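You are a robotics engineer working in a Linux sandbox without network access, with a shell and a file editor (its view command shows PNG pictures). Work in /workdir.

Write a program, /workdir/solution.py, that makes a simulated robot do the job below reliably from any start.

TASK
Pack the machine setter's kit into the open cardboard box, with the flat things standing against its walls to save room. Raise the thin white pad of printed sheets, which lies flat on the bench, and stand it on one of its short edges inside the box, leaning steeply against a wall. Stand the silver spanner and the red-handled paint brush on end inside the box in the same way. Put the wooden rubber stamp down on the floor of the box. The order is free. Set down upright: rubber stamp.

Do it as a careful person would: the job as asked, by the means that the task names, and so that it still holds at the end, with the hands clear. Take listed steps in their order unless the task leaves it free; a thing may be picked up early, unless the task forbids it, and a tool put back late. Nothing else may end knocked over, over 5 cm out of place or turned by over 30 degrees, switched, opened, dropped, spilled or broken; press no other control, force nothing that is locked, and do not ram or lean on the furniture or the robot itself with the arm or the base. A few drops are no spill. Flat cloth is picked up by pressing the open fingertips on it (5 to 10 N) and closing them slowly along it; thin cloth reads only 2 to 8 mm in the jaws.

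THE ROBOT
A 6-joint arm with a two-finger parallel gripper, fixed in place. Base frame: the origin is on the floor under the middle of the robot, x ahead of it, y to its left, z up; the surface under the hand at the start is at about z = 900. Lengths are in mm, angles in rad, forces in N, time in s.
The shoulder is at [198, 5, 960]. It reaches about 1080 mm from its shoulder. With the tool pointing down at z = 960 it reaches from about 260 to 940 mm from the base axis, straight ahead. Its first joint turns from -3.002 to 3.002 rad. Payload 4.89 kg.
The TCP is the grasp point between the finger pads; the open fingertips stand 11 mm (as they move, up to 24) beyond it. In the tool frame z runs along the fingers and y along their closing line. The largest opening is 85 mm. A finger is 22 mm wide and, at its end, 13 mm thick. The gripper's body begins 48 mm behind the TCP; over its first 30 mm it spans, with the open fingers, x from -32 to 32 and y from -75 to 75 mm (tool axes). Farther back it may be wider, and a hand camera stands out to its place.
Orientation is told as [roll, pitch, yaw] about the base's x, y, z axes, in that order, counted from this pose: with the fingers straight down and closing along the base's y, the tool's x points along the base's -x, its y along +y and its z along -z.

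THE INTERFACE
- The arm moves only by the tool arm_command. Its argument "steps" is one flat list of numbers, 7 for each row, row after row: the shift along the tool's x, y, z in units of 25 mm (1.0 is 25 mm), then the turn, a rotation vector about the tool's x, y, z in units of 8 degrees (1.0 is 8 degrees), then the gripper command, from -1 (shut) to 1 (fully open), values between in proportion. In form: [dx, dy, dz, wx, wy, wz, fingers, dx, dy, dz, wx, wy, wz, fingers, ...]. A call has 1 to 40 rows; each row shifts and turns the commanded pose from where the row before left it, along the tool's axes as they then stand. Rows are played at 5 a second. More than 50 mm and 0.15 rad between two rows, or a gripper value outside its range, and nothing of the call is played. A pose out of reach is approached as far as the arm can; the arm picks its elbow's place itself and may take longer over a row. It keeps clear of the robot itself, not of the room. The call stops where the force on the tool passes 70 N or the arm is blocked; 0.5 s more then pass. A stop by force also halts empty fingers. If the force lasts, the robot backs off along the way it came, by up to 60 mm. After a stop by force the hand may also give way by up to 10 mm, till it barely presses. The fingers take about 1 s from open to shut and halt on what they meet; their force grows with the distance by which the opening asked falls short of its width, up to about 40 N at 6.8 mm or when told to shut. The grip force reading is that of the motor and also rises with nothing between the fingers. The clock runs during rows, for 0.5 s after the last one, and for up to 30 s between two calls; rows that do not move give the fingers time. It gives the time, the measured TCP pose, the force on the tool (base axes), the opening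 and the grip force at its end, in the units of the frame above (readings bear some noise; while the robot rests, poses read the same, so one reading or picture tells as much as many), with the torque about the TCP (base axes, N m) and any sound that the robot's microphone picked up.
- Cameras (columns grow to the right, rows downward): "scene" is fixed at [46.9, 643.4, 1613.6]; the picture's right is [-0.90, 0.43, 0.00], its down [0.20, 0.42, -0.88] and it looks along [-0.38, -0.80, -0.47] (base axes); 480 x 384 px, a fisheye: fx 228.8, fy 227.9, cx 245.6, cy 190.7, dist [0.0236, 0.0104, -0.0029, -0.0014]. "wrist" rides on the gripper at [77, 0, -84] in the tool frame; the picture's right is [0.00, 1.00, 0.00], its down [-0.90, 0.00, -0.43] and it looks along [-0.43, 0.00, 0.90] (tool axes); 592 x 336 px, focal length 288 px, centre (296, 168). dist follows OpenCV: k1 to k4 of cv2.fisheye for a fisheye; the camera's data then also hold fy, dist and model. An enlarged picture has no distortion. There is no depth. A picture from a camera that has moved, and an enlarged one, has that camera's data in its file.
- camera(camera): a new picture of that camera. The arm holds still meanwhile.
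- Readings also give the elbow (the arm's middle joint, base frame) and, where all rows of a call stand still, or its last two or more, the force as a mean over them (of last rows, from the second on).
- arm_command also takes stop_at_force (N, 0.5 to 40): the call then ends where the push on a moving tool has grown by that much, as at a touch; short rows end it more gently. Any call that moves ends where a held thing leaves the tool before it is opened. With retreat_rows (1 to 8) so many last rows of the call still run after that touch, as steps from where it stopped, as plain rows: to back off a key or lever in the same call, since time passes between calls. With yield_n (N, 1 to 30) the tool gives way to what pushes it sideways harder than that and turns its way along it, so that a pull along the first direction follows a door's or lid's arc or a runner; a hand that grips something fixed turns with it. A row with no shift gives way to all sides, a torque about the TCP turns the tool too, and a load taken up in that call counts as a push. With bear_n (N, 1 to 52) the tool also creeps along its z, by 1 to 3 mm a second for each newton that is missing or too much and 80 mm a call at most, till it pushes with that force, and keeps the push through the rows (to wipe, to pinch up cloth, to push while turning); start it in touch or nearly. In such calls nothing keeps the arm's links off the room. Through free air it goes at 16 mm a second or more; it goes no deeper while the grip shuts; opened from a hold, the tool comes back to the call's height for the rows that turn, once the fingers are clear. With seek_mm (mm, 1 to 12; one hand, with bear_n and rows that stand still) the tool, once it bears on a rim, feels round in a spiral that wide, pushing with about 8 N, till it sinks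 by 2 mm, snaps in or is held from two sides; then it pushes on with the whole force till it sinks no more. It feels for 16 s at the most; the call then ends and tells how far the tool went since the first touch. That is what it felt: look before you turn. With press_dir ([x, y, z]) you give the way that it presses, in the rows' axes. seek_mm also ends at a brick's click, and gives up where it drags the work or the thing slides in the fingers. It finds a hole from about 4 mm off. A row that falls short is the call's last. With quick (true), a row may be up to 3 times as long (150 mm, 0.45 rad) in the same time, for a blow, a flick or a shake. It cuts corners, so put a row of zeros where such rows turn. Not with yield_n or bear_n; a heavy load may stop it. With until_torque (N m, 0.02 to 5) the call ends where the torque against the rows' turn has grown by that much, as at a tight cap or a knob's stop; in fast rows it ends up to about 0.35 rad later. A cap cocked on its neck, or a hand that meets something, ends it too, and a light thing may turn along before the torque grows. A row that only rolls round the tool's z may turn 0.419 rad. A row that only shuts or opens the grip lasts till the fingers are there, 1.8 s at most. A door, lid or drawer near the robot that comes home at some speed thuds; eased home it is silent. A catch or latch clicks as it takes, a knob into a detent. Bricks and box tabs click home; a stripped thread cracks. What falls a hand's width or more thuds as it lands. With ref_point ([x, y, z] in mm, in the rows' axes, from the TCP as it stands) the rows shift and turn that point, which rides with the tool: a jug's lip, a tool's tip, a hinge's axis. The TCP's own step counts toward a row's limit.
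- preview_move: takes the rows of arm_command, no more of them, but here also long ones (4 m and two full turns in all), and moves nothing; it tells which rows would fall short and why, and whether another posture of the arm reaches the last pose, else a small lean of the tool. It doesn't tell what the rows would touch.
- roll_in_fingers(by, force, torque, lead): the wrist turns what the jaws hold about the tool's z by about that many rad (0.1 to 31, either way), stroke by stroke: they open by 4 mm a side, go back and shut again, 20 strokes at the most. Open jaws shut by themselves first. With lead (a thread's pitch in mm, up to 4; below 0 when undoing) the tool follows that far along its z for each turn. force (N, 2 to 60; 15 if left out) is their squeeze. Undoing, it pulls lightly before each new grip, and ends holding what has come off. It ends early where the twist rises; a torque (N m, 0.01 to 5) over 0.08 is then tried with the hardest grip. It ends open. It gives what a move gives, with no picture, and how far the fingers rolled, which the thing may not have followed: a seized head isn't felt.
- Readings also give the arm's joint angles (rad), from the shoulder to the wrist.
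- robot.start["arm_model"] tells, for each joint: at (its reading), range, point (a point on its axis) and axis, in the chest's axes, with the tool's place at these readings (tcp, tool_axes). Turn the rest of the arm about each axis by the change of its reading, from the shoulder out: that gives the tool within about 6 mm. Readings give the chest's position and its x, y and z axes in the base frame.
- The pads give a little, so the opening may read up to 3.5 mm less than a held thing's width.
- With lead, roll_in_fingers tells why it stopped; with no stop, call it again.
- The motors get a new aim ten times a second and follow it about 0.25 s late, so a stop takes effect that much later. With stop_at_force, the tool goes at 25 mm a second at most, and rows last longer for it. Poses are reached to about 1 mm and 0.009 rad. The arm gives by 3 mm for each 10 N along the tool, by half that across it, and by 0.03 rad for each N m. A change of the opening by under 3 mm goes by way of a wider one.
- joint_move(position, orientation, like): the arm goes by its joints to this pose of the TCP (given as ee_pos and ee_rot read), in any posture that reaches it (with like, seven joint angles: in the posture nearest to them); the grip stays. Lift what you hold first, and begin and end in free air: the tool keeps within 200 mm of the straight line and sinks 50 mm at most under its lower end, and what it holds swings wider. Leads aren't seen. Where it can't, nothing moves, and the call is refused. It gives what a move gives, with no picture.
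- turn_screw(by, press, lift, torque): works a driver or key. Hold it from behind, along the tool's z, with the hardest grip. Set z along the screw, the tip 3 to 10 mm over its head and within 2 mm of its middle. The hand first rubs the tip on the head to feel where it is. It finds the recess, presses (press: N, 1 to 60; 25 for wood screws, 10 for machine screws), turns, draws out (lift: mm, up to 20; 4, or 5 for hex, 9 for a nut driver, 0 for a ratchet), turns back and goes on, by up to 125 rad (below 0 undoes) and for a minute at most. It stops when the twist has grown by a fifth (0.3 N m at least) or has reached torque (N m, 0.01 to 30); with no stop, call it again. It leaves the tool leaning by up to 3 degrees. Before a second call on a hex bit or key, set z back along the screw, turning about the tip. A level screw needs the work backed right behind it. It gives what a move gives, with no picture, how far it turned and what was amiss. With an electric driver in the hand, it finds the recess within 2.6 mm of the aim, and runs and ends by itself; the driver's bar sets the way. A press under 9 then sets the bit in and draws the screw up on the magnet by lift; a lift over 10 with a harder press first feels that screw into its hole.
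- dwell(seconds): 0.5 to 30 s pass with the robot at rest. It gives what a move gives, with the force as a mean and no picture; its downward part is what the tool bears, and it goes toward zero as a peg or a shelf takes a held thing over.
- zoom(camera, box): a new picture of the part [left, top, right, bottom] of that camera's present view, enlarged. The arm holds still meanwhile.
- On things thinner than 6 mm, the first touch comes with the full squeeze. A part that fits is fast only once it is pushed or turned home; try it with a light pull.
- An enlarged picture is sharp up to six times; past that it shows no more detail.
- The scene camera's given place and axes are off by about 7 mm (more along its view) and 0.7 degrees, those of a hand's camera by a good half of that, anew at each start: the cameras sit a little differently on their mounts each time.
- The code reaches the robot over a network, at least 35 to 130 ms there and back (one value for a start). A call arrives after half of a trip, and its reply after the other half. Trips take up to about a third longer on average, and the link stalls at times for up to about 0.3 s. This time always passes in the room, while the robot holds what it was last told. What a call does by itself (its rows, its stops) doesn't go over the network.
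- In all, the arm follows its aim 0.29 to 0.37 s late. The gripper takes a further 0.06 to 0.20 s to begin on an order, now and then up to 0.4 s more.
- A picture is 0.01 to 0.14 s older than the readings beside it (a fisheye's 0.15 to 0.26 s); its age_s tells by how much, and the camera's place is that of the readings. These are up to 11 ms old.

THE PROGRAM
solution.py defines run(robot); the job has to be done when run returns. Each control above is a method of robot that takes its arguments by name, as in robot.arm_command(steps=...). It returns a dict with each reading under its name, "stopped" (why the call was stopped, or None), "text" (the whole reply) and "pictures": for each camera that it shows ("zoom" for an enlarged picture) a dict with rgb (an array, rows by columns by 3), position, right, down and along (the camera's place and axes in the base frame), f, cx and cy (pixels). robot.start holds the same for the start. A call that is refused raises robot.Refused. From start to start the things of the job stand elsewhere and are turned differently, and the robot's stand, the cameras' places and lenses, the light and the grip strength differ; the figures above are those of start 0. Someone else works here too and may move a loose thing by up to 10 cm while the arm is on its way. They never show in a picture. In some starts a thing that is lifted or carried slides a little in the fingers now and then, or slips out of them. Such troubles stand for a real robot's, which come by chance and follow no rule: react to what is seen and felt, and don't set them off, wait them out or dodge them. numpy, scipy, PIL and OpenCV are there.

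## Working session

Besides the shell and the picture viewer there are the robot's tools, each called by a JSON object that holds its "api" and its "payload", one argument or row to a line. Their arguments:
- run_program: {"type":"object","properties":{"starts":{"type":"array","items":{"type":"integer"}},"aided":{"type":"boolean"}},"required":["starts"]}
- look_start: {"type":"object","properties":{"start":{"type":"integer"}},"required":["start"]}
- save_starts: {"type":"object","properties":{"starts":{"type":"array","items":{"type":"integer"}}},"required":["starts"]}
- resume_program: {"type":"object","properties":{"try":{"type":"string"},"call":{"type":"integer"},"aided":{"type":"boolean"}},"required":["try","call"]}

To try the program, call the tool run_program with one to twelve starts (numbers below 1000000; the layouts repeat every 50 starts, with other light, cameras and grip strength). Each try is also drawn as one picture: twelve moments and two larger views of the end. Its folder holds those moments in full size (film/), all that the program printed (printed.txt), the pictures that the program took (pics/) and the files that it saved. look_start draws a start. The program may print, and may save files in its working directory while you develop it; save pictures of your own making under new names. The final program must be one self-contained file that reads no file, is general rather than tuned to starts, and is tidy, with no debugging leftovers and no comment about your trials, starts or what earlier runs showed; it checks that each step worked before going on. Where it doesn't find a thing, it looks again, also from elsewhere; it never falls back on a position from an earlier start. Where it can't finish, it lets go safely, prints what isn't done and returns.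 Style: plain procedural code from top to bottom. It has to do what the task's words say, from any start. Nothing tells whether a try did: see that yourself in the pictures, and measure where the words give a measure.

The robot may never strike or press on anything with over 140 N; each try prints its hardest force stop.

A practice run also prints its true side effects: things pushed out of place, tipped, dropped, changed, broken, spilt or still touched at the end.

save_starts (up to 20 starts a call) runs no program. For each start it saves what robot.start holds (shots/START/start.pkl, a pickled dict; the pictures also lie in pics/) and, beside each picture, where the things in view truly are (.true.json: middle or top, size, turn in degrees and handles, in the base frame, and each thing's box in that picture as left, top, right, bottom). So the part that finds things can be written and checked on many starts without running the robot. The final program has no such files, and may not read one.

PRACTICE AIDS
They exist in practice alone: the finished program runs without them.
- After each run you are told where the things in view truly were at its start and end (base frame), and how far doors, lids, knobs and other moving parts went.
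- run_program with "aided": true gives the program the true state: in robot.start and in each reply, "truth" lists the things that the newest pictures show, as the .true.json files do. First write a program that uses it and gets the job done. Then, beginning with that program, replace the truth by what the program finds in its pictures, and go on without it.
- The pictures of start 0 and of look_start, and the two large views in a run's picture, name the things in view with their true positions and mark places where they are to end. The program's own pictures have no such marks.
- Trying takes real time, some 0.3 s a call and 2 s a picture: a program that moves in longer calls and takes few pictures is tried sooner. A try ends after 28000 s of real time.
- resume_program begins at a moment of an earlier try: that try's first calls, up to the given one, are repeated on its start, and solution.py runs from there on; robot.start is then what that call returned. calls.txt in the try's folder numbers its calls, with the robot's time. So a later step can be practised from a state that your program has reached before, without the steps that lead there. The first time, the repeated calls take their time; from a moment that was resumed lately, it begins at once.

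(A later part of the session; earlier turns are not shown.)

```bash
cd /workdir/src; cat a_head.py b_pics.py
```

```text
"""Pack the machine setter's kit into the open cardboard box.

The hand camera surveys the bench, calibrates itself and maps what stands about. The stamp is set on
the floor of the box. Spanner and brush are gripped at a slant, turned on end and leant on a wall.
The pad is too wide for the jaws, so it is slid over the bench's edge, pinched there and leant too.

Lengths are in mm and angles in rad. A pose is a 4 x 4 matrix in the base frame. A thing's frame has
its origin in its middle and x along its length; z points up while it rests as it does on the bench.
"""
from itertools import islice, product
from types import SimpleNamespace

import cv2
import numpy as np
from scipy import ndimage
from scipy.optimize import least_squares, minimize
from scipy.spatial import cKDTree
from scipy.spatial.transform import Rotation

EX, EY, EZ = np.eye(3)
DEG = np.pi / 180

# The robot.
TOOL_DOWN = np.diag([-1.0, 1.0, -1.0])
ARM_BASE = np.array([60.0, 0.0, 960.0])
UPPER_ARM, FOREARM, SIDE_STEP, WRIST_LINK, HAND_LENGTH = 425.0, 392.0, 134.0, 100.0, 242.0
JOINT_LOW = np.array([-2.6, -0.6, 0.3, -1.05, 0.35, -3.02])
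JOINT_HIGH = np.array([2.6, 1.85, 2.76, 4.65, 2.79, 3.02])
CAMERA_MOUNT = np.array([[0, -0.9027, -0.4303, 77], [1, 0, 0, 0], [0, -0.4303, 0.9027, -85], [0, 0, 0, 1]])
MAST_HEAD = np.array([-63.0, -198.0, 1530.0])
SHUT, OPEN = 0.0, 85.0

# The bench, the box and the kit.
BENCH_Z, FLOOR_Z, RIM_Z = 900.0, 906.0, 1100.0
BOX_HALF = np.array([130.5, 100.5])
RIM_HALF = BOX_HALF + 7
BOX_SKIRT = 28.0
BACK_DEPTH = 440.0
SIZE = {"stamp": (62, 32, 78), "spanner": (174, 30, 9), "brush": (220, 51, 17), "pad": (148, 105, 6)}
KNOB_Z, KNOB_RADIUS = 22.0, 16.0

# How things are held: the end that will stand on the floor, the place of the grip, and a cost.
HOLDS = {"spanner": ((1, -48, 0), (-1, 30, 10)), "brush": ((1, -72, 0), (-1, 35, 10))}
SLANT = {"spanner": 47, "brush": 42}
BALANCE = {"spanner": (0, -25, 25), "brush": (28, -70)}
ORDER = ("stamp", "brush", "spanner", "pad")
HOVER = 70.0
LEAN, STEEP = 14 * DEG, 66 * DEG
PRESS_GAP, PINCH_GAP, PINCH = 72.0, 44.0, 28 * DEG
PAD_GAP, PAD_FOOT, PAD_TILT = 15.0, 46.0, 20 * DEG

# Pictures are laid out on a plane in cells of this size, and each cell is rated for these traits.
CELL = 1.5
TRAITS = ("seen", "red", "warm", "dark", "vivid", "spine", "ink", "shade", "busy")

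FACE_Z = {"spanner": 4, "brush": 13, "pad": 6}
SURE = {"box": 0.4, "stamp": 0.66, "spanner": 0.56, "brush": 0.55, "pad": 0.55, "held": 0.3, "packed": 0.3,
        "rim": 0.25}
SURE_IN_BOX = {"stamp": 0.42, "spanner": 0.36, "brush": 0.36, "pad": 0.45}

job = SimpleNamespace()


class Setback(Exception):
    """A step did not work; the thing in hand has to be looked for and tackled afresh."""


# ---------------------------------------------------------------- geometry

def unit(v):
    return v / np.linalg.norm(v, axis=-1, keepdims=True)


def heading(angle):
    return np.array([np.cos(angle), np.sin(angle), 0.0])


def wrap(angle):
    return (angle + np.pi) % (2 * np.pi) - np.pi


def turn(axis, angle):
    """Rotation matrices about a unit axis, for one angle or many."""
    k = np.cross(np.eye(3), axis)
    angle = np.asarray(angle, float)[..., None, None]
    return np.eye(3) + np.sin(angle) * k + (1 - np.cos(angle)) * (k @ k)


def pose(place, axes=np.eye(3)):
    place = np.asarray(place, float)
    T = np.zeros(np.broadcast_shapes(place.shape[:-1], axes.shape[:-2]) + (4, 4))
    T[..., :3, :3], T[..., :3, 3], T[..., 3, 3] = axes, place, 1
    return T


def flat_pose(x, y, z, yaw):
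    return pose([x, y, z], turn(EZ, yaw))


def yaw_of(T):
    return np.arctan2(T[1, 0], T[0, 0])


def shifted(T, by):
    return pose(by) @ T


def placed(T, points):
    """Points given in the frame T, told in the base frame."""
    return np.asarray(points, float) @ np.swapaxes(T[..., :3, :3], -1, -2) + T[..., None, :3, 3]


def within(T, points):
    """Points given in the base frame, told in the frame T."""
    return (np.asarray(points, float) - T[:3, 3]) @ T[:3, :3]


def tool_axes(z, y):
    z = unit(z)
    y = unit(y - z * (y @ z))
    return np.column_stack([np.cross(y, z), y, z])


def tool_at(point, local, axes):
    """The pose with these axes that puts its point `local` on `point`."""
    return pose(point - axes @ np.asarray(local, float), axes)


def line(stations, step=15.0, swing=0.08):
    """Poses along straight legs through the stations, the first one included."""
    poses = [stations[0][None]]
    for a, b in zip(stations, stations[1:]):
        shift = b[:3, 3] - a[:3, 3]
        spin = Rotation.from_matrix(a[:3, :3].T @ b[:3, :3]).as_rotvec()
        count = int(max(np.linalg.norm(shift) / step, np.linalg.norm(spin) / swing)) + 1
        t = np.linspace(0, 1, count + 1)[1:, None]
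        poses.append(pose(a[:3, 3] + t * shift, a[:3, :3] @ Rotation.from_rotvec(t * spin).as_matrix()))
    return np.concatenate(poses)


# ---------------------------------------------------------------- the arm and its room

def arm_frames(Q):
    """For rows of joint angles: the tool's poses, and the arm's corner points from shoulder to wrist."""
    base = turn(EZ, Q[:, 0])
    upper = base @ turn(EY, Q[:, 1])
    fore = base @ turn(EY, Q[:, 1] + Q[:, 2])
    wrist = base @ turn(EY, Q[:, 1] + Q[:, 2] - Q[:, 3])
    side = base[..., 1]
    shoulder = ARM_BASE + SIDE_STEP * side
    elbow = ARM_BASE + UPPER_ARM * upper[..., 2]
    cuff = elbow + FOREARM * fore[..., 2]
    centre = cuff + SIDE_STEP * side + WRIST_LINK * wrist[..., 0]
    axes = wrist @ turn(EX, np.pi / 2 - Q[:, 4]) @ TOOL_DOWN @ turn(EZ, Q[:, 5])
    corners = [shoulder, elbow + SIDE_STEP * side, elbow, cuff, cuff + SIDE_STEP * side, centre]
    return pose(centre + HAND_LENGTH * axes[..., 2], axes), np.stack(corners, 1)


def joints_for(poses):
    """Joint angles for rows of tool poses, elbow up; None if one of them is out of reach."""
    centre = poses[:, :3, 3] - HAND_LENGTH * poses[:, :3, 2] - ARM_BASE
    radius = np.hypot(centre[:, 0], centre[:, 1])
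    if radius.min() < SIDE_STEP + 90:
        return None
    q1 = np.arctan2(centre[:, 1], centre[:, 0]) - np.arcsin(SIDE_STEP / radius)
    axes = turn(EZ, -q1) @ poses[:, :3, :3]
    q5 = np.arccos(np.clip(axes[:, 1, 2], -1, 1))
    pitch = np.arctan2(-axes[:, 0, 2], -axes[:, 2, 2])
    out = np.sqrt(radius ** 2 - SIDE_STEP ** 2) - WRIST_LINK * np.cos(pitch)
    up = centre[:, 2] + WRIST_LINK * np.sin(pitch)
    bend = (out ** 2 + up ** 2 - UPPER_ARM ** 2 - FOREARM ** 2) / (2 * UPPER_ARM * FOREARM)
    if np.abs(bend).max() > 1:
        return None
    q3 = np.arccos(bend)
    q2 = np.arctan2(out, up) - np.arctan2(FOREARM * np.sin(q3), UPPER_ARM + FOREARM * bend)
    roll = TOOL_DOWN @ turn(EX, q5 - np.pi / 2) @ turn(EY, -pitch) @ axes
    q6 = np.unwrap(np.arctan2(roll[:, 1, 0], roll[:, 0, 0]))
    Q = np.column_stack([q1, q2, q3, q2 + q3 - pitch, q5, q6])
    return Q if np.all((Q > JOINT_LOW) & (Q < JOINT_HIGH)) else None


def tip_z(gap):
    """How far the fingertips stand beyond the TCP at this opening."""
    return np.sqrt(57.5 ** 2 - (gap / 2 - 5.5) ** 2) - 33.3


def finger_balls(gap):
    return np.array([(x, side * (gap / 2 + 6.5), tip_z(gap) - back, 7)
                     for x, side, back in product((-4.5, 4.5), (-1, 1), (7, 19, 32))])


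def hand_balls(gap):
    """Balls (x, y, z, radius) in the tool frame that fill the hand behind its fingers."""
    balls = [(0, 0, -110, 42), (0, 0, -140, 42), (0, 0, -180, 44), (0, 0, -220, 48), (0, 0, -255, 50),
             (82, 0, -97, 22), (55, 0, -115, 12)]
    for side in (-1, 1):
        balls += [(0, side * 63, z, 13) for z in (-44, -58, -72, -86)]
        balls += [(0, side * (gap / 2 + 20), tip_z(gap) - 50, 12), (0, side * 20, -80, 32),
                  (0, side * (gap / 2 + 5), tip_z(gap) - 54, 19)]
    return np.array(balls, float)


def half_width(name, x):
    """Half the width of a flat thing at x along its length."""
    if name == "pad":
        return SIZE["pad"][1] / 2 + 0 * x
    if name == "spanner":
        return np.interp(x, [-87, -84, -80, -76.5, -72, -66, 40, 59, 65, 73, 80, 87],
                         [0, 7, 10, 10.5, 9.5, 6.3, 6.3, 8, 12.5, 14.5, 13, 7])
    return np.interp(x, [-110, -105, -96, -82, -62, -38, -27, -8, 14, 52, 110],
                     [0, 8, 12.5, 14.8, 12.8, 9.5, 11, 19, 24.5, 24.5, 25.5])


def thing_balls(name):
    """Balls (x, y, z, radius) in a thing's own frame that fill it."""
    length, _, height = SIZE[name]
    if name == "stamp":
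        base = [(x, y, -29, 10) for x in (-22, -7, 7, 22) for y in (-6.5, 6.5)]
        return np.array(base + [(0, 0, -8, 10), (0, 0, 6, 11), (0, 0, KNOB_Z, KNOB_RADIUS)], float)
    radius = height / 2
    balls = []
    for x in np.linspace(radius - length / 2, length / 2 - radius, 13):
        half = max(half_width(name, x) - radius, 0)
        balls += [(x, y, 0, radius) for y in np.linspace(-half, half, int(half / 8) + 2)]
    return np.array(balls)


def moved_balls(T, balls):
    return np.column_stack([placed(T, balls[:, :3]), balls[:, 3]])


def outside(*overshoots):
    """Signed distance from a block, given how far a point lies beyond each of its faces."""
    overshoots = np.array(np.broadcast_arrays(*overshoots))
    return np.linalg.norm(np.maximum(overshoots, 0), axis=0) + np.minimum(overshoots.max(0), 0)


def from_bench(points):
    """Distance from the bench and from the handles on its front."""
    depth, z = within(job.bench, points)[..., 0], points[..., 2]
    return np.minimum(outside(-depth, z - BENCH_Z), outside(-depth - 30, z - BENCH_Z + 45))


def from_mast(points):
    """Distance from the mast behind the arm and from the housing on top of it."""
    offset = points - MAST_HEAD
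    return np.minimum(np.linalg.norm(offset[..., :2], axis=-1) - 20, np.linalg.norm(offset, axis=-1) - 118)


def from_box(points):
    """Distance from the box's walls with their turned-down flaps."""
    beyond = np.abs(within(job.box, points)[..., :2]) - BOX_HALF
    skirt = np.interp(points[..., 2:], [RIM_Z - 100, RIM_Z], [BOX_SKIRT, 8])
    return outside(-np.max(beyond, -1), outside(*np.moveaxis(beyond - skirt, -1, 0)), points[..., 2] - RIM_Z)


def from_others(points, but):
    """Distance from the mapped clutter, the unmapped back of the bench and the kit but one thing."""
    depth, along = np.moveaxis(within(job.bench, points)[..., :2], -1, 0)
    distance = BACK_DEPTH - depth
    for name, T in job.things.items():
        there = within(job.bench, T[:3, 3])
        nook = np.minimum(there[0] + 130 - depth, 220 - np.abs(along - there[1]))
        distance = np.maximum(distance, np.minimum(nook, 1250 - points[..., 2]))
    distance = np.minimum(distance, job.clutter.query(points, distance_upper_bound=110)[0])
    for name, T in job.things.items():
        if name != but:
            balls = moved_balls(T, thing_balls(name))
            gaps, nearest = cKDTree(balls[:, :3]).query(points)
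            distance = np.minimum(distance, gaps - balls[nearest, 3])
    return distance


def link_balls(corners):
    """The middles and radii of balls that fill the arm's links, for rows of its corner points."""
    shoulder, outer, elbow, cuff, wrist, centre = np.moveaxis(corners, 1, 0)
    side = (outer - elbow) / SIDE_STEP
    ridge = 35 * side + 33 * np.cross(side, unit(outer - shoulder))
    links = [(shoulder, outer, 10, 54, 54), (outer, elbow, 4, 60, 60), (elbow, cuff, 10, 58, 48), (cuff, wrist, 4, 61, 44),
             (wrist + 0.24 * (wrist - centre), centre, 4, 46, 45), (shoulder + ridge, outer + ridge, 14, 30, 30)]
    return (np.concatenate([np.linspace(a, b, count, axis=1) for a, b, count, *_ in links], 1),
            np.concatenate([np.linspace(first, last, count) for *_, count, first, last in links]))


def room_at(Q, gap, name=None, grip=None, touching=False):
    """Least free space about the arm for each row of joint angles.

    name is the thing being worked on and grip its pose in the tool, if it moves with the hand.
    With touching, the fingers and that thing are meant to come close to the bench and the box.
    """
    poses, corners = arm_frames(Q)
    links, link_radii = link_balls(corners)
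    tips = finger_balls(gap)
    if grip is not None:
        tips = np.vstack([tips, moved_balls(grip, thing_balls(name))])
    balls = np.vstack([tips, hand_balls(gap)])
    points = np.concatenate([placed(poses, balls[:, :3]), links], 1)
    fixed = np.minimum(from_bench(points), from_box(points))
    if touching:
        fixed[:, :len(tips)] = np.inf
    room = np.min([fixed, from_mast(points), from_others(points, name)], 0) - np.concatenate([balls[:, 3], link_radii])
    front = np.nonzero(balls[:, 2] > -150)[0]
    from_links = np.linalg.norm(points[:, front, None] - links[:, None, :24], axis=-1).min(-1)
    return np.minimum(room.min(1), (from_links - balls[front, 3] - 55).min(1))


def room_along(stations, gap, name=None, grip=None, touching=False):
    """Least free space on straight legs through the stations; minus infinity if out of reach."""
    Q = joints_for(line(stations))
    return -np.inf if Q is None else room_at(Q, gap, name, grip, touching).min()


def best_plan(plans, least=3.0, enough=22.0):
    """Of (cost, legs, plan) the plan with the best balance of cost and room, or None.

    legs holds the arguments of room_along for each stretch that has to be free.
    """
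    best, best_worth = None, -np.inf
    for cost, legs, plan in sorted(plans, key=lambda entry: entry[0]):
        if enough - cost <= best_worth:
            break
        room = enough
        for leg in legs:
            room = min(room, room_along(*leg))
            if room < least or room - cost <= best_worth:
                break
        else:
            best, best_worth = plan, room - cost
    return best


# ---------------------------------------------------------------- moving

def note(reply):
    axes = Rotation.from_euler("xyz", reply["ee_rot"]).as_matrix() @ TOOL_DOWN
    job.tool = pose(reply["ee_pos"], axes)
    job.joints = np.delete(np.array(reply["joint angles"], float), 2)
    job.width = reply["grip_width"]
    job.reply = reply


def play(poses, gaps=None, **options):
    """Send one row for each pose; returns why the arm stopped early, or None."""
    gaps = [job.gap] * len(poses) if gaps is None else gaps
    for first in range(0, len(poses), 40):
        steps = []
        for T, job.gap in zip(poses[first:first + 40], gaps[first:first + 40]):
            change = np.linalg.inv(job.aim) @ T
            spin = Rotation.from_matrix(change[:3, :3]).as_rotvec()
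            steps += [*(change[:3, 3] / 25), *(spin / (8 * DEG)), np.clip(2 * job.gap / OPEN - 1, -1, 1)]
            job.aim = T
        reply = job.robot.arm_command(steps=[float(value) for value in steps], **options)
        note(reply)
        stopped = reply["stopped"] or ("out of reach" if "out of reach" in reply["text"] else None)
        if stopped or "bear_n" in options or np.linalg.norm(job.aim[:3, 3] - job.tool[:3, 3]) > 12:
< truncated lines 356-402 >
...nalg.norm(np.diff(probe[:, :3, 3], axis=0), axis=1).max()
        spin = Rotation.from_matrix(np.swapaxes(probe[:-1, :3, :3], 1, 2) @ probe[1:, :3, :3]).magnitude().max()
        path.append(np.linspace(a, b, int(8 * max(shift / 32, spin / 0.12)) + 2)[1:])
    return np.concatenate(path)


def clear_path(path, distance):
    """Whether the arm keeps its distance from everything along a path; it may be closer at the ends."""
    load = (job.width, job.held, job.grip if job.held else None)
    way = np.cumsum(np.linalg.norm(np.diff(path, axis=0, prepend=path[:1]), axis=1))
    first, last = room_at(path[[0, -1]], *load) - 2
    margin = np.minimum(np.minimum(first + 40 * way, last + 40 * (way[-1] - way)), distance)
    return all(np.all(room_at(path[::every], *load) >= margin[::every]) for every in (5, 1))


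def low_routes(start, end):
    """Routes that carry a thing low along the front of the bench, and raise and turn it late."""
    ends = arm_frames(np.array([start, end]))[0]
    middles = (ends @ job.grip)[:, :3, 3]
    first, last = within(job.bench, middles)[:, 1]
    for share, depth, higher in product((0, 0.25, 0.45, 0.6, 0.75), (110, 170, 230), (0, 60)):
        place = placed(job.bench, [[depth, first + share * (last - first), 0]])[0]
        corners = []
        for T, middle, rise_by in zip(ends, middles, (higher, -higher)):
            swing = np.diff([np.arctan2(*(point - ARM_BASE)[1::-1]) for point in (middle, place)])[0]
            corners.append(joints_for(flat_pose(*place[:2], middle[2] + rise_by, swing) @ shifted(T, -middle)[None]))
        if all(corner is not None for corner in corners):
            yield [start, corners[0][0], corners[1][0], end]


def route_costs(routes):
    """How long routes are; with a thing in the hand, stretches count the more the worse a fall there would be."""
    shares = np.linspace(0, 1, 8)[:, None]
    Q = np.concatenate([routes[:, i, None] * (1 - shares) + routes[:, i + 1, None] * shares for i in range(3)], 1)
    lengths = np.linalg.norm(np.diff(Q, axis=1) * [2, 1.5, 1, 1, 1, 1], axis=2)
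    if not job.held:
        return lengths.sum(1)
    middles = (arm_frames(Q[:, 1:].reshape(-1, 6))[0] @ job.grip)[:, :3, 3]
    depth, _, height = within(job.bench, middles).T
    off_bench = np.interp(depth - height / 6, [-150, 0, 60], [12, 4, 0]) + np.interp(depth + height / 6, [260, 380], [0, 3])
    over_box = np.interp((np.abs(within(job.box, middles)[:, :2]) - BOX_HALF).max(1), [0, 110], [2, 0])
    return (lengths * ((0.3 + height / 300) * (1 + over_box) + off_bench).reshape(lengths.shape)).sum(1)


def route_to(goal):
    """A free path in joint space to a tool pose, direct or by way of other postures; None if there is none."""
    start, end = job.joints, joints_for(goal[None])[0]
    routes = [np.linspace(start, end, 4)] + (list(low_routes(start, end)) if job.held else [])
    for spread in np.linspace(0.05, 0.7, 500):
        shares = np.sort(job.dice.uniform(0, 1, (2, 1)), 0) + job.dice.normal(0, spread / 2, (2, 6))
        bulge = job.dice.normal(0, spread, (job.dice.integers(1, 3), 6)) * [0.3, 0.6, 0.6, 0.8, 0.5, 0.3]
        corners = start + np.clip(shares, 0, 1) * (end - start) + bulge
        routes.append([start, *np.clip(corners, JOINT_LOW, JOINT_HIGH), end])
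    routes = np.array(routes)
    for distance, route in product((22, 12, 4), routes[np.argsort(route_costs(routes))]):
        path = joint_path(route)
        if clear_path(path, distance):
            return path
    return None


def path_poses(path, goal):
    return np.concatenate([line([job.aim, *arm_frames(path[1:])[0]], 45, 0.14)[1:], [goal]])


def travel(goal):
    """Go to a tool pose through free air, rising first if there is no way from here."""
    if joints_for(goal[None]) is None:
        raise Setback("a place is out of the arm's reach")
    for _ in range(5):
        path = route_to(goal)
        if path is not None:
            return play_through(path_poses(path, goal))
        higher = shifted(job.aim, 60 * EZ)
        if joints_for(higher[None]) is None or creep(higher, force=8):
            break
    raise Setback("there is no free way for the arm")


# ---------------------------------------------------------------- pictures

def view_of(picture):
    """A picture of the hand camera with its pose as given and as calibrated."""
    given = pose(picture["position"], np.column_stack([picture["right"], picture["down"], picture["along"]]))
    lens = np.array([[picture["f"], 0, picture["cx"] - 0.5], [0, picture["f"], picture["cy"] - 0.5], [0, 0, 1]])
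    view = SimpleNamespace(rgb=np.asarray(picture["rgb"], np.uint8), lens=lens, given=given, tool=job.tool,
                           pose=given @ job.camera_fix)
    view.free = hand_free(view, job.width)
    return view


def snap():
    return view_of(job.robot.camera(camera="wrist")["pictures"]["wrist"])


def pixels(view, points):
    seen = within(view.pose, points) @ view.lens.T
    return seen[..., :2] / np.maximum(seen[..., 2:], 1e-3)


def rays(view, spots, camera=None):
    spots = np.concatenate([spots, np.ones_like(spots[..., :1])], -1)
    return unit(spots @ np.linalg.inv(view.lens).T @ (view.pose if camera is None else camera)[:3, :3].T)


def at_height(view, spots, z):
    way = rays(view, np.asarray(spots, float))
    return view.pose[:3, 3] + way * ((z - view.pose[2, 3]) / way[..., 2])[..., None]


def plane_map(view, plane):
    """The homography from (x, y) in the frame `plane` to pixels."""
    return view.lens @ (np.linalg.inv(view.pose) @ plane)[:3, [0, 1, 3]]


def sample(image, spots):
    """Values of an image at spots (x, y) given as rows or as a grid; zero outside it."""
    grid = np.asarray(spots, np.float32)
    values = cv2.remap(image, grid.reshape(-1, grid.shape[-2], 2), None, cv2.INTER_LINEAR)
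    return values.reshape(grid.shape[:-1] + image.shape[2:])


def blot(mask, view, points, value):
    """Fill the outline that a convex body has in the view."""
    points = points[within(view.pose, points)[:, 2] > 10]
    if len(points) > 2:
        hull = cv2.convexHull(pixels(view, points).astype(np.float32))
        cv2.fillConvexPoly(mask, np.round(hull * 8).astype(np.int32), value, cv2.LINE_8, 3)


def block(xs, ys, zs):
    return np.array(list(product(xs, ys, zs)), float)


def hand_free(view, gap):
    """Mask of the pixels that the hand does not hide."""
    free = np.ones(view.rgb.shape[:2], np.uint8)
    half, tip = gap / 2, tip_z(gap)
    slack = 2.0 if job.calibrated else 7.0
    parts = [((-11, 11), (half, half + 13), (tip - 42, tip)), ((-19, 19), (half - 2, half + 32), (tip - 66, tip - 41)),
             ((-11, 11), (52, 76), (-60, -32))]
    for side, (xs, ys, zs) in product((-1, 1), parts):
        corners = block(*(np.add(span, (-slack, slack)) for span in (xs, ys, zs))) * [1, side, 1]
        blot(free, view, placed(view.tool, corners), 0)
    return free


def blur(image, sigma):
    return cv2.GaussianBlur(image, (0, 0), sigma)


def log_colour(view):
    return np.log(view.rgb.astype(np.float32) + 20) - job.cast


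def camera_pose(place, target, top, drop=0.0):
    """The tool pose for a camera at `place` with its picture's top toward `top`, and the target
    seen `drop` rad above the picture's middle."""
    along = unit(target - place)
    right = unit(np.cross(along, top))
    axes = np.column_stack([right, np.cross(along, right), along]) @ turn(EX, -drop)
    return pose(place, axes) @ np.linalg.inv(CAMERA_MOUNT)


# ---------------------------------------------------------------- the survey

def sweep_to(spot, tilt):
    """Swing the camera high over a spot, looking `tilt` rad outward, and take a picture; None if it can't."""
    out = unit((spot - ARM_BASE) * [1, 1, 0])
    for z in np.arange(1430, 1300, -10):
        place = np.array([spot[0], spot[1], z])
        goal = camera_pose(place, place + out * np.tan(tilt) - EZ, turn(EZ, 12 * DEG) @ out)
        Q = joints_for(goal[None])
        if Q is not None:
            path = joint_path([job.joints, Q[0]])
            links, radii = link_balls(arm_frames(path)[1])
            room = (from_mast(links) - radii).min(1)
            if room.min() >= min(room[0], 6):
                play(path_poses(path, goal))
                return snap()
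    return None


def edge_points(view):
    """Where the pale bench top meets the blue floor, on the plane of the top."""
    colour = blur(view.rgb.astype(np.float32), 0.8)
    blue = (colour[..., 2] - colour[..., 0]) / (colour[..., 2] + colour[..., 0] + 10)
    floor = cv2.morphologyEx((blue > 0.27).astype(np.uint8), cv2.MORPH_OPEN, np.ones((5, 5)))
    shade = colour[..., 0]
    bright, dark = cv2.dilate(shade, np.ones((7, 7))), cv2.erode(shade, np.ones((7, 7)))
    pale = cv2.morphologyEx(((np.abs(blue) < 0.15) & (shade > 80)).astype(np.uint8), cv2.MORPH_OPEN, np.ones((7, 7)))
    near = (cv2.dilate(floor, np.ones((7, 7))) & cv2.dilate(pale, np.ones((7, 7))) & view.free) > 0
    level = np.where(near, shade - (bright + dark) / 2, np.nan)
    spots = []
    for step, a, b in (((1, 0), level[:, :-1], level[:, 1:]), ((0, 1), level[:-1], level[1:])):
        v, u = np.nonzero(a * b < 0)
        spots.append(np.column_stack([u, v]) + np.outer(a[v, u] / (a[v, u] - b[v, u]), step))
    return at_height(view, np.vstack(spots), BENCH_Z)


def find_bench(views):
    """Set the bench's frame: origin on its front edge, x into the bench, y along the edge."""
    points = np.vstack([edge_points(view) for view in views])[:, :2]
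    most, bins = 0, np.arange(200, 650, 3)
    for angle in np.arange(-65, 65, 0.5) * DEG:
        counts = np.convolve(np.histogram(points @ heading(angle)[:2], bins)[0], [1, 2, 1], "same")
        if counts.max() > most:
            most, edge = counts.max(), (angle, bins[counts.argmax()] + 1.5)
    if most < 150:
        return False
    for width in (6, 3, 2):
        on_edge = points[np.abs(points @ heading(edge[0])[:2] - edge[1]) < width]
        edge = least_squares(lambda e: on_edge @ heading(e[0])[:2] - e[1], edge, loss="soft_l1").x
    job.bench = pose(heading(edge[0]) * edge[1] + BENCH_Z * EZ, turn(EZ, edge[0]))
    job.bench_ends = np.percentile(on_edge @ job.bench[:2, 1], [0.5, 99.5])
    return True


def ray_miss(a, b, spots_a, spots_b, fix):
    """For matched spots of two views: by how many pixels their rays miss, and at what height."""
    camera_a, camera_b = a.given @ fix, b.given @ fix
    way_a, way_b = rays(a, spots_a, camera_a), rays(b, spots_b, camera_b)
    base, normal = camera_b[:3, 3] - camera_a[:3, 3], np.cross(way_a, way_b)
    sine = np.linalg.norm(normal, axis=1)
    far_a, far_b = ((np.cross(base, way) * normal).sum(1) / sine ** 2 for way in (way_b, way_a))
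    return normal @ base / sine / np.hypot(far_a, far_b) * a.lens[0, 0], camera_a[2, 3] + far_a * way_a[:, 2]


def calibrate(views):
    """Find how the camera really sits on the hand, from features that several views share."""
    sift = cv2.SIFT_create(1200, contrastThreshold=0.02, enable_precise_upscale=True)
    marks = [sift.detectAndCompute(cv2.cvtColor(view.rgb, cv2.COLOR_RGB2GRAY), view.free) for view in views]
    pairs = []
    for i, j in zip(*np.triu_indices(len(views), 1)):
        base = np.linalg.norm(views[i].given[:3, 3] - views[j].given[:3, 3])
        if not 60 < base < 600 or min(len(marks[i][0]), len(marks[j][0])) < 10:
            continue
        found = [m for m, n in cv2.BFMatcher().knnMatch(marks[i][1], marks[j][1], k=2) if m.distance < 0.8 * n.distance]
        if len(found) >= 5:
            spots_a = np.array([marks[i][0][m.queryIdx].pt for m in found])
            spots_b = np.array([marks[j][0][m.trainIdx].pt for m in found])
            miss, z = ray_miss(views[i], views[j], spots_a, spots_b, np.eye(4))
            sound = (np.abs(miss) < 8) & (z > 700) & (z < 1200)
            pairs.append((views[i], views[j], spots_a[sound], spots_b[sound]))

    def fix_of(x):
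        return pose(x[:3], Rotation.from_rotvec(x[3:] * 0.002).as_matrix())

    def misses(x):
        return np.concatenate([ray_miss(*pair, fix_of(x))[0] for pair in pairs] + [0.08 * x])

    x = np.zeros(6)
    for scale in (2.0, 0.7, 0.3):
        x = least_squares(misses, x, loss="cauchy", f_scale=scale).x
    job.camera_fix, job.calibrated = fix_of(x), True
    for view in views:
        view.pose = view.given @ job.camera_fix


def balance_white(views):
    """Find the camera's colour cast from the grey of the bench."""
    colours = np.vstack([np.log(view.rgb[::4, ::4].reshape(-1, 3) + 20.0) for view in views])
    tints = colours - colours.mean(1, keepdims=True)
    pale = (np.abs(tints).max(1) < 0.12) & (colours.min(1) > np.log(140)) & (colours.max(1) < np.log(255))
    job.cast = np.median(tints[pale], 0).astype(np.float32)


def surface_points(views, masks, heights):
    """Points on the edges of what the views show, by sweeping a level plane through these heights."""
    details = []
    for view, mask in zip(views, masks):
        grey = log_colour(view).mean(2)
        detail = blur(grey, 0.9) - blur(grey, 2.5)
        details.append(detail / np.sqrt(cv2.blur(detail ** 2, (7, 7)) + 1e-5) * mask)
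    clouds = []
    for view, detail in zip(views, details):
        others = np.argsort([np.linalg.norm(other.pose[:3, 3] - view.pose[:3, 3]) for other in views])[1:5]
        v, u = np.nonzero(detail ** 2 > 0.7)
        v, u = v[(u + v) % 2 == 0], u[(u + v) % 2 == 0]
        scores = np.zeros((len(heights), len(others), len(u)), np.float32)
        for (k, z), (n, other) in product(enumerate(heights), enumerate(others)):
            warp = plane_map(views[other], pose(z * EZ)) @ np.linalg.inv(plane_map(view, pose(z * EZ)))
            seen = cv2.warpPerspective(details[other], warp, detail.shape[::-1], flags=cv2.WARP_INVERSE_MAP | 1)
            unlike = cv2.subtract(seen, detail)
            scores[k, n] = 1 - cv2.blur(cv2.multiply(unlike, unlike), (7, 7))[v, u]
        scores = np.sort(scores, 1)[:, -2:].mean(1)
        level, best = scores.argmax(0), scores.max(0)
        rival = np.where(np.abs(np.arange(len(heights))[:, None] - level) > 2, scores, -1).max(0)
        sure = (best > 0.62) & (best - rival > 0.2) & (level > 0)
        clouds.append(at_height(view, np.column_stack([u, v])[sure], heights[level[sure]]))
    points = np.vstack(clouds)
    votes = sum((cKDTree(cloud).query(points, distance_upper_bound=7)[0] < 7).astype(int) for cloud in clouds)
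    return points[votes >= 2]


def survey_views(shift=0.0):
    """Pictures from a zigzag above the bench, from its left end to its right."""
    views = []
    for count, along in enumerate(np.arange(680, -640, -90) + shift):
        spot = placed(job.bench, [[240 if count % 2 else 130, along, 0]])[0] - ARM_BASE
        spot *= min(1, (790 if count % 2 else 700) / np.hypot(*spot[:2]))
        views.append(sweep_to(spot + ARM_BASE, (4 if count % 2 else -7) * DEG))
    return [view for view in views if view]
```

```bash
cd /workdir/src; sed -n 352,405p a_head.py; wc -l a_head.py b_pics.py c_*.py d_*.py
```

```text
        reply = job.robot.arm_command(steps=[float(value) for value in steps], **options)
        note(reply)
        stopped = reply["stopped"] or ("out of reach" if "out of reach" in reply["text"] else None)
        if stopped or "bear_n" in options or np.linalg.norm(job.aim[:3, 3] - job.tool[:3, 3]) > 12:
            job.aim = job.tool
        if stopped:
            return stopped
    return None


def check_hold():
    if job.held and job.width < 0.4 * job.held_width:
        raise Setback(f"the {job.held} slipped out of the fingers")


def play_through(poses, **options):
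    stopped = play(poses, **options)
    check_hold()
    if stopped:
        raise Setback(f"the arm was stopped: {stopped}")


def go(*stations, step=25.0, **options):
    """Move straight through the stations, by `step` mm a row."""
    play_through(line([job.aim, *stations], step, min(0.12, step / 200))[1:], **options)


def set_gap(gap, pace=17.0):
    """Open or shut the fingers by `pace` mm a row."""
    gaps = np.linspace(job.width, gap, int(abs(gap - job.width) / pace) + 2)[1:].tolist() + [gap] * 3
    play([job.aim] * len(gaps), gaps)


def creep(*stations, force=4.0, step=5.0):
    """Move slowly through the stations till something is touched; tells whether that happened."""
    stopped = play(line([job.aim, *stations], step)[1:], stop_at_force=force)
    check_hold()
    return stopped is not None


def feel_down(limit, force=2.5):
    """Sink very slowly by up to `limit` mm; tells whether something was touched."""
    return creep(shifted(job.aim, -limit * EZ), force=force, step=1.0)


def joint_path(corners):
    """Joint angles along straight legs in joint space, close enough together to be rows."""
    path = [corners[0][None]]
    for a, b in zip(corners, corners[1:]):
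        probe = arm_frames(np.linspace(a, b, 9))[0]
        shift = np.linalg.norm(np.diff(probe[:, :3, 3], axis=0), axis=1).max()
        spin = Rotation.from_matrix(np.swapaxes(probe[:-1, :3, :3], 1, 2) @ probe[1:, :3, :3]).magnitude().max()
        path.append(np.linspace(a, b, int(8 * max(shift / 32, spin / 0.12)) + 2)[1:])
    return np.concatenate(path)
  478 a_head.py
  226 b_pics.py
  238 c_find.py
  139 c_grip.py
   68 c_hbox.py
  216 d_1know.py
  363 d_2plan.py
  271 d_3act.py
 1999 total
```

```bash
cd /workdir/src; cat d_1know.py
```

```text
# ---------------------------------------------------------------- keeping track of the bench

def on_bench(points, margin=0.0):
    depth, along = np.moveaxis(within(job.bench, points)[..., :2], -1, 0)
    return (depth > margin) & (along > job.bench_ends[0] + margin) & (along < job.bench_ends[1] - margin)


def map_clutter():
    """Keep of the surveyed points those that belong to neither the box nor the kit, as columns on the bench."""
    keep = from_box(job.points) > 6
    for name, T in job.things.items():
        balls = moved_balls(T, thing_balls(name))
        gaps, nearest = cKDTree(balls[:, :2]).query(job.points[:, :2])
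        keep &= gaps - balls[nearest, 3] > 11
    job.points = job.points[keep]
    cells = np.unique(np.round(job.points / [4, 4, 8]), axis=0) * [4, 4, 8]
    columns = np.vstack([cells - drop * EZ for drop in range(0, 190, 8)])
    job.clutter = cKDTree(np.unique(columns[columns[:, 2] > BENCH_Z], axis=0))


def match_on_bench(name, views, middle, half, bonus=0.0):
    """The likeliest (likeness, pose) of a thing of the kit on the bench within `half` of the frame `middle`."""
    masks = [beside_box(view) for view in views]
    if name == "stamp":
        def allowed(point):
            return on_bench(point, -10) and np.all(np.abs(within(middle, point)[:2]) < np.add(half, 20))
        return match_stamp(views, masks, allowed)
    plane = flat_pose(*middle[:2, 3], BENCH_Z + FACE_Z[name], yaw_of(middle))
    likeness, T = match(looks_of(name), views, masks, plane, half, bonus)
    T[2, 3] = BENCH_Z + SIZE[name][2] / 2
    closer = spanner_both_ways(views[0], T) if name == "spanner" and len(views) == 1 and likeness > 0.3 else []
    return max(closer, key=lambda entry: entry[0], default=(likeness, T))


def spot(name, views, middle, half, bonus=0.0, doubt=1.0):
    """The pose of a thing on the bench, or None; with doubt under 1 a poorer likeness will do."""
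    likeness, T = match_on_bench(name, views, middle, half, bonus)
    log("spot", name, likeness, T)
    return T if likeness > SURE[name] * doubt else None


def spot_in_box(name, views, doubt=1.0):
    """The pose of a thing in the box, or None."""
    rests = [rest[:3, :3] for rest in STAMP_RESTS] if name == "stamp" else [np.eye(3)]
    likeness, T = max((match_in_box(name, views, rest) for rest in rests), key=lambda entry: entry[0])
    log("deep", name, likeness, T, *views)
    return T if likeness > SURE_IN_BOX[name] * doubt else None


def spot_box(views, middle, half):
    """The pose of the box, from its rim, within `half` of the frame `middle`; or None."""
    plane = flat_pose(*middle[:2, 3], RIM_Z, yaw_of(middle))
    likeness, T = match(looks_of("box"), views, [beside_held(view) for view in views], plane, half)
    log("spot", "box", likeness, T)
    if likeness < SURE["box"]:
        return None
    return flat_pose(*T[:2, 3], BENCH_Z, yaw_of(middle) + wrap(2 * (yaw_of(T) - yaw_of(middle))) / 2)


def whole_bench():
    return job.bench @ pose([260, job.bench_ends.mean(), 0]), (260, np.ptp(job.bench_ends) / 2)


def survey():
    """Find the bench, the box, the kit and the clutter."""
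    job.gap = SHUT
    for azimuth in (0, 0.5, -0.5):
        views = [sweep_to(620 * heading(azimuth), -6 * DEG)]
        if views[0] is not None and find_bench(views):
            break
    else:
        raise Setback("the bench was not found")
    job.box = None
    for shift in (0, 45):
        views += survey_views(shift)
        calibrate(views)
        balance_white(views)
        for view in views:
            view.free = hand_free(view, SHUT)
        find_bench(views)
        job.box = spot_box(views, *whole_bench())
        if job.box is not None:
            break
    else:
        raise Setback("the box was not found")
    for name in SIZE:
        T = spot(name, views, *whole_bench())
        if T is not None:
            job.things[name] = T
    points = surface_points(views, [beside_box(view) for view in views], np.arange(BENCH_Z - 16, BENCH_Z + 180, 8))
    points = points[(points[:, 2] > BENCH_Z + 10) & on_bench(points, -12)]
    job.points = points[cKDTree(points).query(points, 14)[0][:, -1] < 9]
    map_clutter()


def look_at(target, height, square=None, aside=np.zeros(3)):
    """A picture of a point from about so high above it, if possible with the picture's top along `square`."""
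    inward = unit((ARM_BASE - target) * [1, 1, 0])
    plans = []
    for lower, nearer, top in product((0, 40, 80), (0, 35, 100, 200, 300), np.arange(12) * np.pi / 6):
        top = top + (0 if square is None else square)
        goal = camera_pose(target + aside + (height - lower) * EZ + nearer * inward, target, heading(top), 9 * DEG)
        Q = joints_for(goal[None])
        if Q is not None:
            askew = 0 if square is None else abs(np.sin(top - square))
            cost = lower / 10 + nearer / 8 + 7 * askew + 1.5 * np.linalg.norm(Q[0] - job.joints)
            plans.append((cost, [([goal], job.width, job.held, job.grip if job.held else None)], goal))
    goal = best_plan(plans, 15, 30)
    if goal is None:
        raise Setback("there is no place to look from")
    travel(goal)
    return snap()


def apart(a, b):
    """How far two poses differ, with a turn counted at 100 mm from its axis."""
    return np.linalg.norm(a[:3, 3] - b[:3, 3]) + 100 * Rotation.from_matrix(a[:3, :3].T @ b[:3, :3]).magnitude()


def find_box():
    """Look down into the box and bring its pose, and that of what is in it, up to date."""
    for height in (330, 330, 380, 380):
        view = look_at(job.box[:3, 3] + (RIM_Z - BENCH_Z) * EZ, height, yaw_of(job.box) + np.pi / 2)
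        box = spot_box([view], job.box, (150, 150))
        if box is not None:
            change, moved = box @ np.linalg.inv(job.box), apart(box, job.box)
            job.things.update({name: change @ T for name, T in job.things.items() if in_box(T)})
            job.box = box
            if moved < 25:
                return view
    raise Setback("the box was not found again")


def box_views():
    """Pictures of the inside of the box from over its four sides."""
    return [look_at(job.box[:3, 3] + 60 * EZ, 380, yaw_of(job.box) + np.pi / 2, job.box[:3, :3] @ [x, y, 0])
            for x, y in ((85, 0), (0, 65), (-85, 0), (0, -65))]


def record(name, T):
    """Note where a thing was seen, and whether it counts as packed there."""
    job.things[name] = T
    job.lost.discard(name)
    job.packed.discard(name)
    if in_box(T) and (T[2, 2] > 0.98 if name == "stamp" else abs(T[2, 0]) > np.sin(STEEP)):
        job.packed.add(name)


def check_box():
    """Make sure that what has been packed still stands as it should; what has fallen shows well on the floor."""
    job.gap = OPEN
    view, views = find_box(), None
    for name in [name for name in ORDER if name in job.packed]:
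        likeness, T = seen_in_box(name, view)
        log("inbox", name, likeness, T)
        if likeness < SURE["packed"]:
            views = views or box_views()
            T = spot_in_box(name, views)
        if T is not None:
            record(name, T)


def look_round(name, place):
    """The pose of a thing on the bench round a place, or None; the camera keeps to the side away from the box."""
    aside = unit((place[:3, 3] - job.box[:3, 3]) * [1, 1, 0]) * job.dice.uniform(0, 90) * in_box(place, 150)
    return spot(name, [look_at(place[:3, 3], 420, aside=aside)], place, (220, 220))


def sightings(name):
    """Poses of a thing, or None, from one place to look after the other."""
    last, views = job.things.get(name), None
    if last is not None and not in_box(last):
        yield look_round(name, flat_pose(*last[:3, 3], yaw_of(last)))
    if last is not None and in_box(last, 200):
        check_box()
        views = box_views()
        yield spot_in_box(name, views)
    look_at(placed(job.bench, [[150, 500, 0]])[0], 520)
    likeliest = spot(name, survey_views(job.dice.uniform(-45, 45)), *whole_bench(), doubt=0.5)
    if likeliest is not None:
        yield look_round(name, flat_pose(*likeliest[:3, 3], yaw_of(likeliest)))
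    if last is not None:
        yield spot_in_box(name, views or box_views(), 0.8)


def search(name):
    """Look for a thing round its last place, in the box and all over the bench."""
    new = name not in job.things
    job.lost.add(name)
    T = next((T for T in sightings(name) if T is not None), None)
    if T is None:
        raise Setback(f"the {name} was not found")
    record(name, T)
    if new:
        map_clutter()


def still_there(name, last):
    """Whether a thing is about at its last pose; if it looks the same both ways round, it is taken the old way."""
    T = job.things[name]
    if name in ("pad", "stamp") and T[:3, 0] @ last[:3, 0] < 0 and T[2, 2] > 0.9:
        T = job.things[name] = T @ pose([0, 0, 0], turn(EZ, np.pi))
    return np.linalg.norm(T[:3, 3] - last[:3, 3]) < 12 and T[:3, 0] @ last[:3, 0] > (0.9 if name == "stamp" else 0.99)


def look_again(name):
    """Look at a thing from here, and from better places if it is not as expected; tells whether it is."""
    last = job.things[name]
    T = None if in_box(last) else spot(name, [snap()], last, (60, 60), 0.08)
    if T is not None:
        job.things[name] = T
    if T is None or not still_there(name, last):
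        search(name)
    return still_there(name, last)
```

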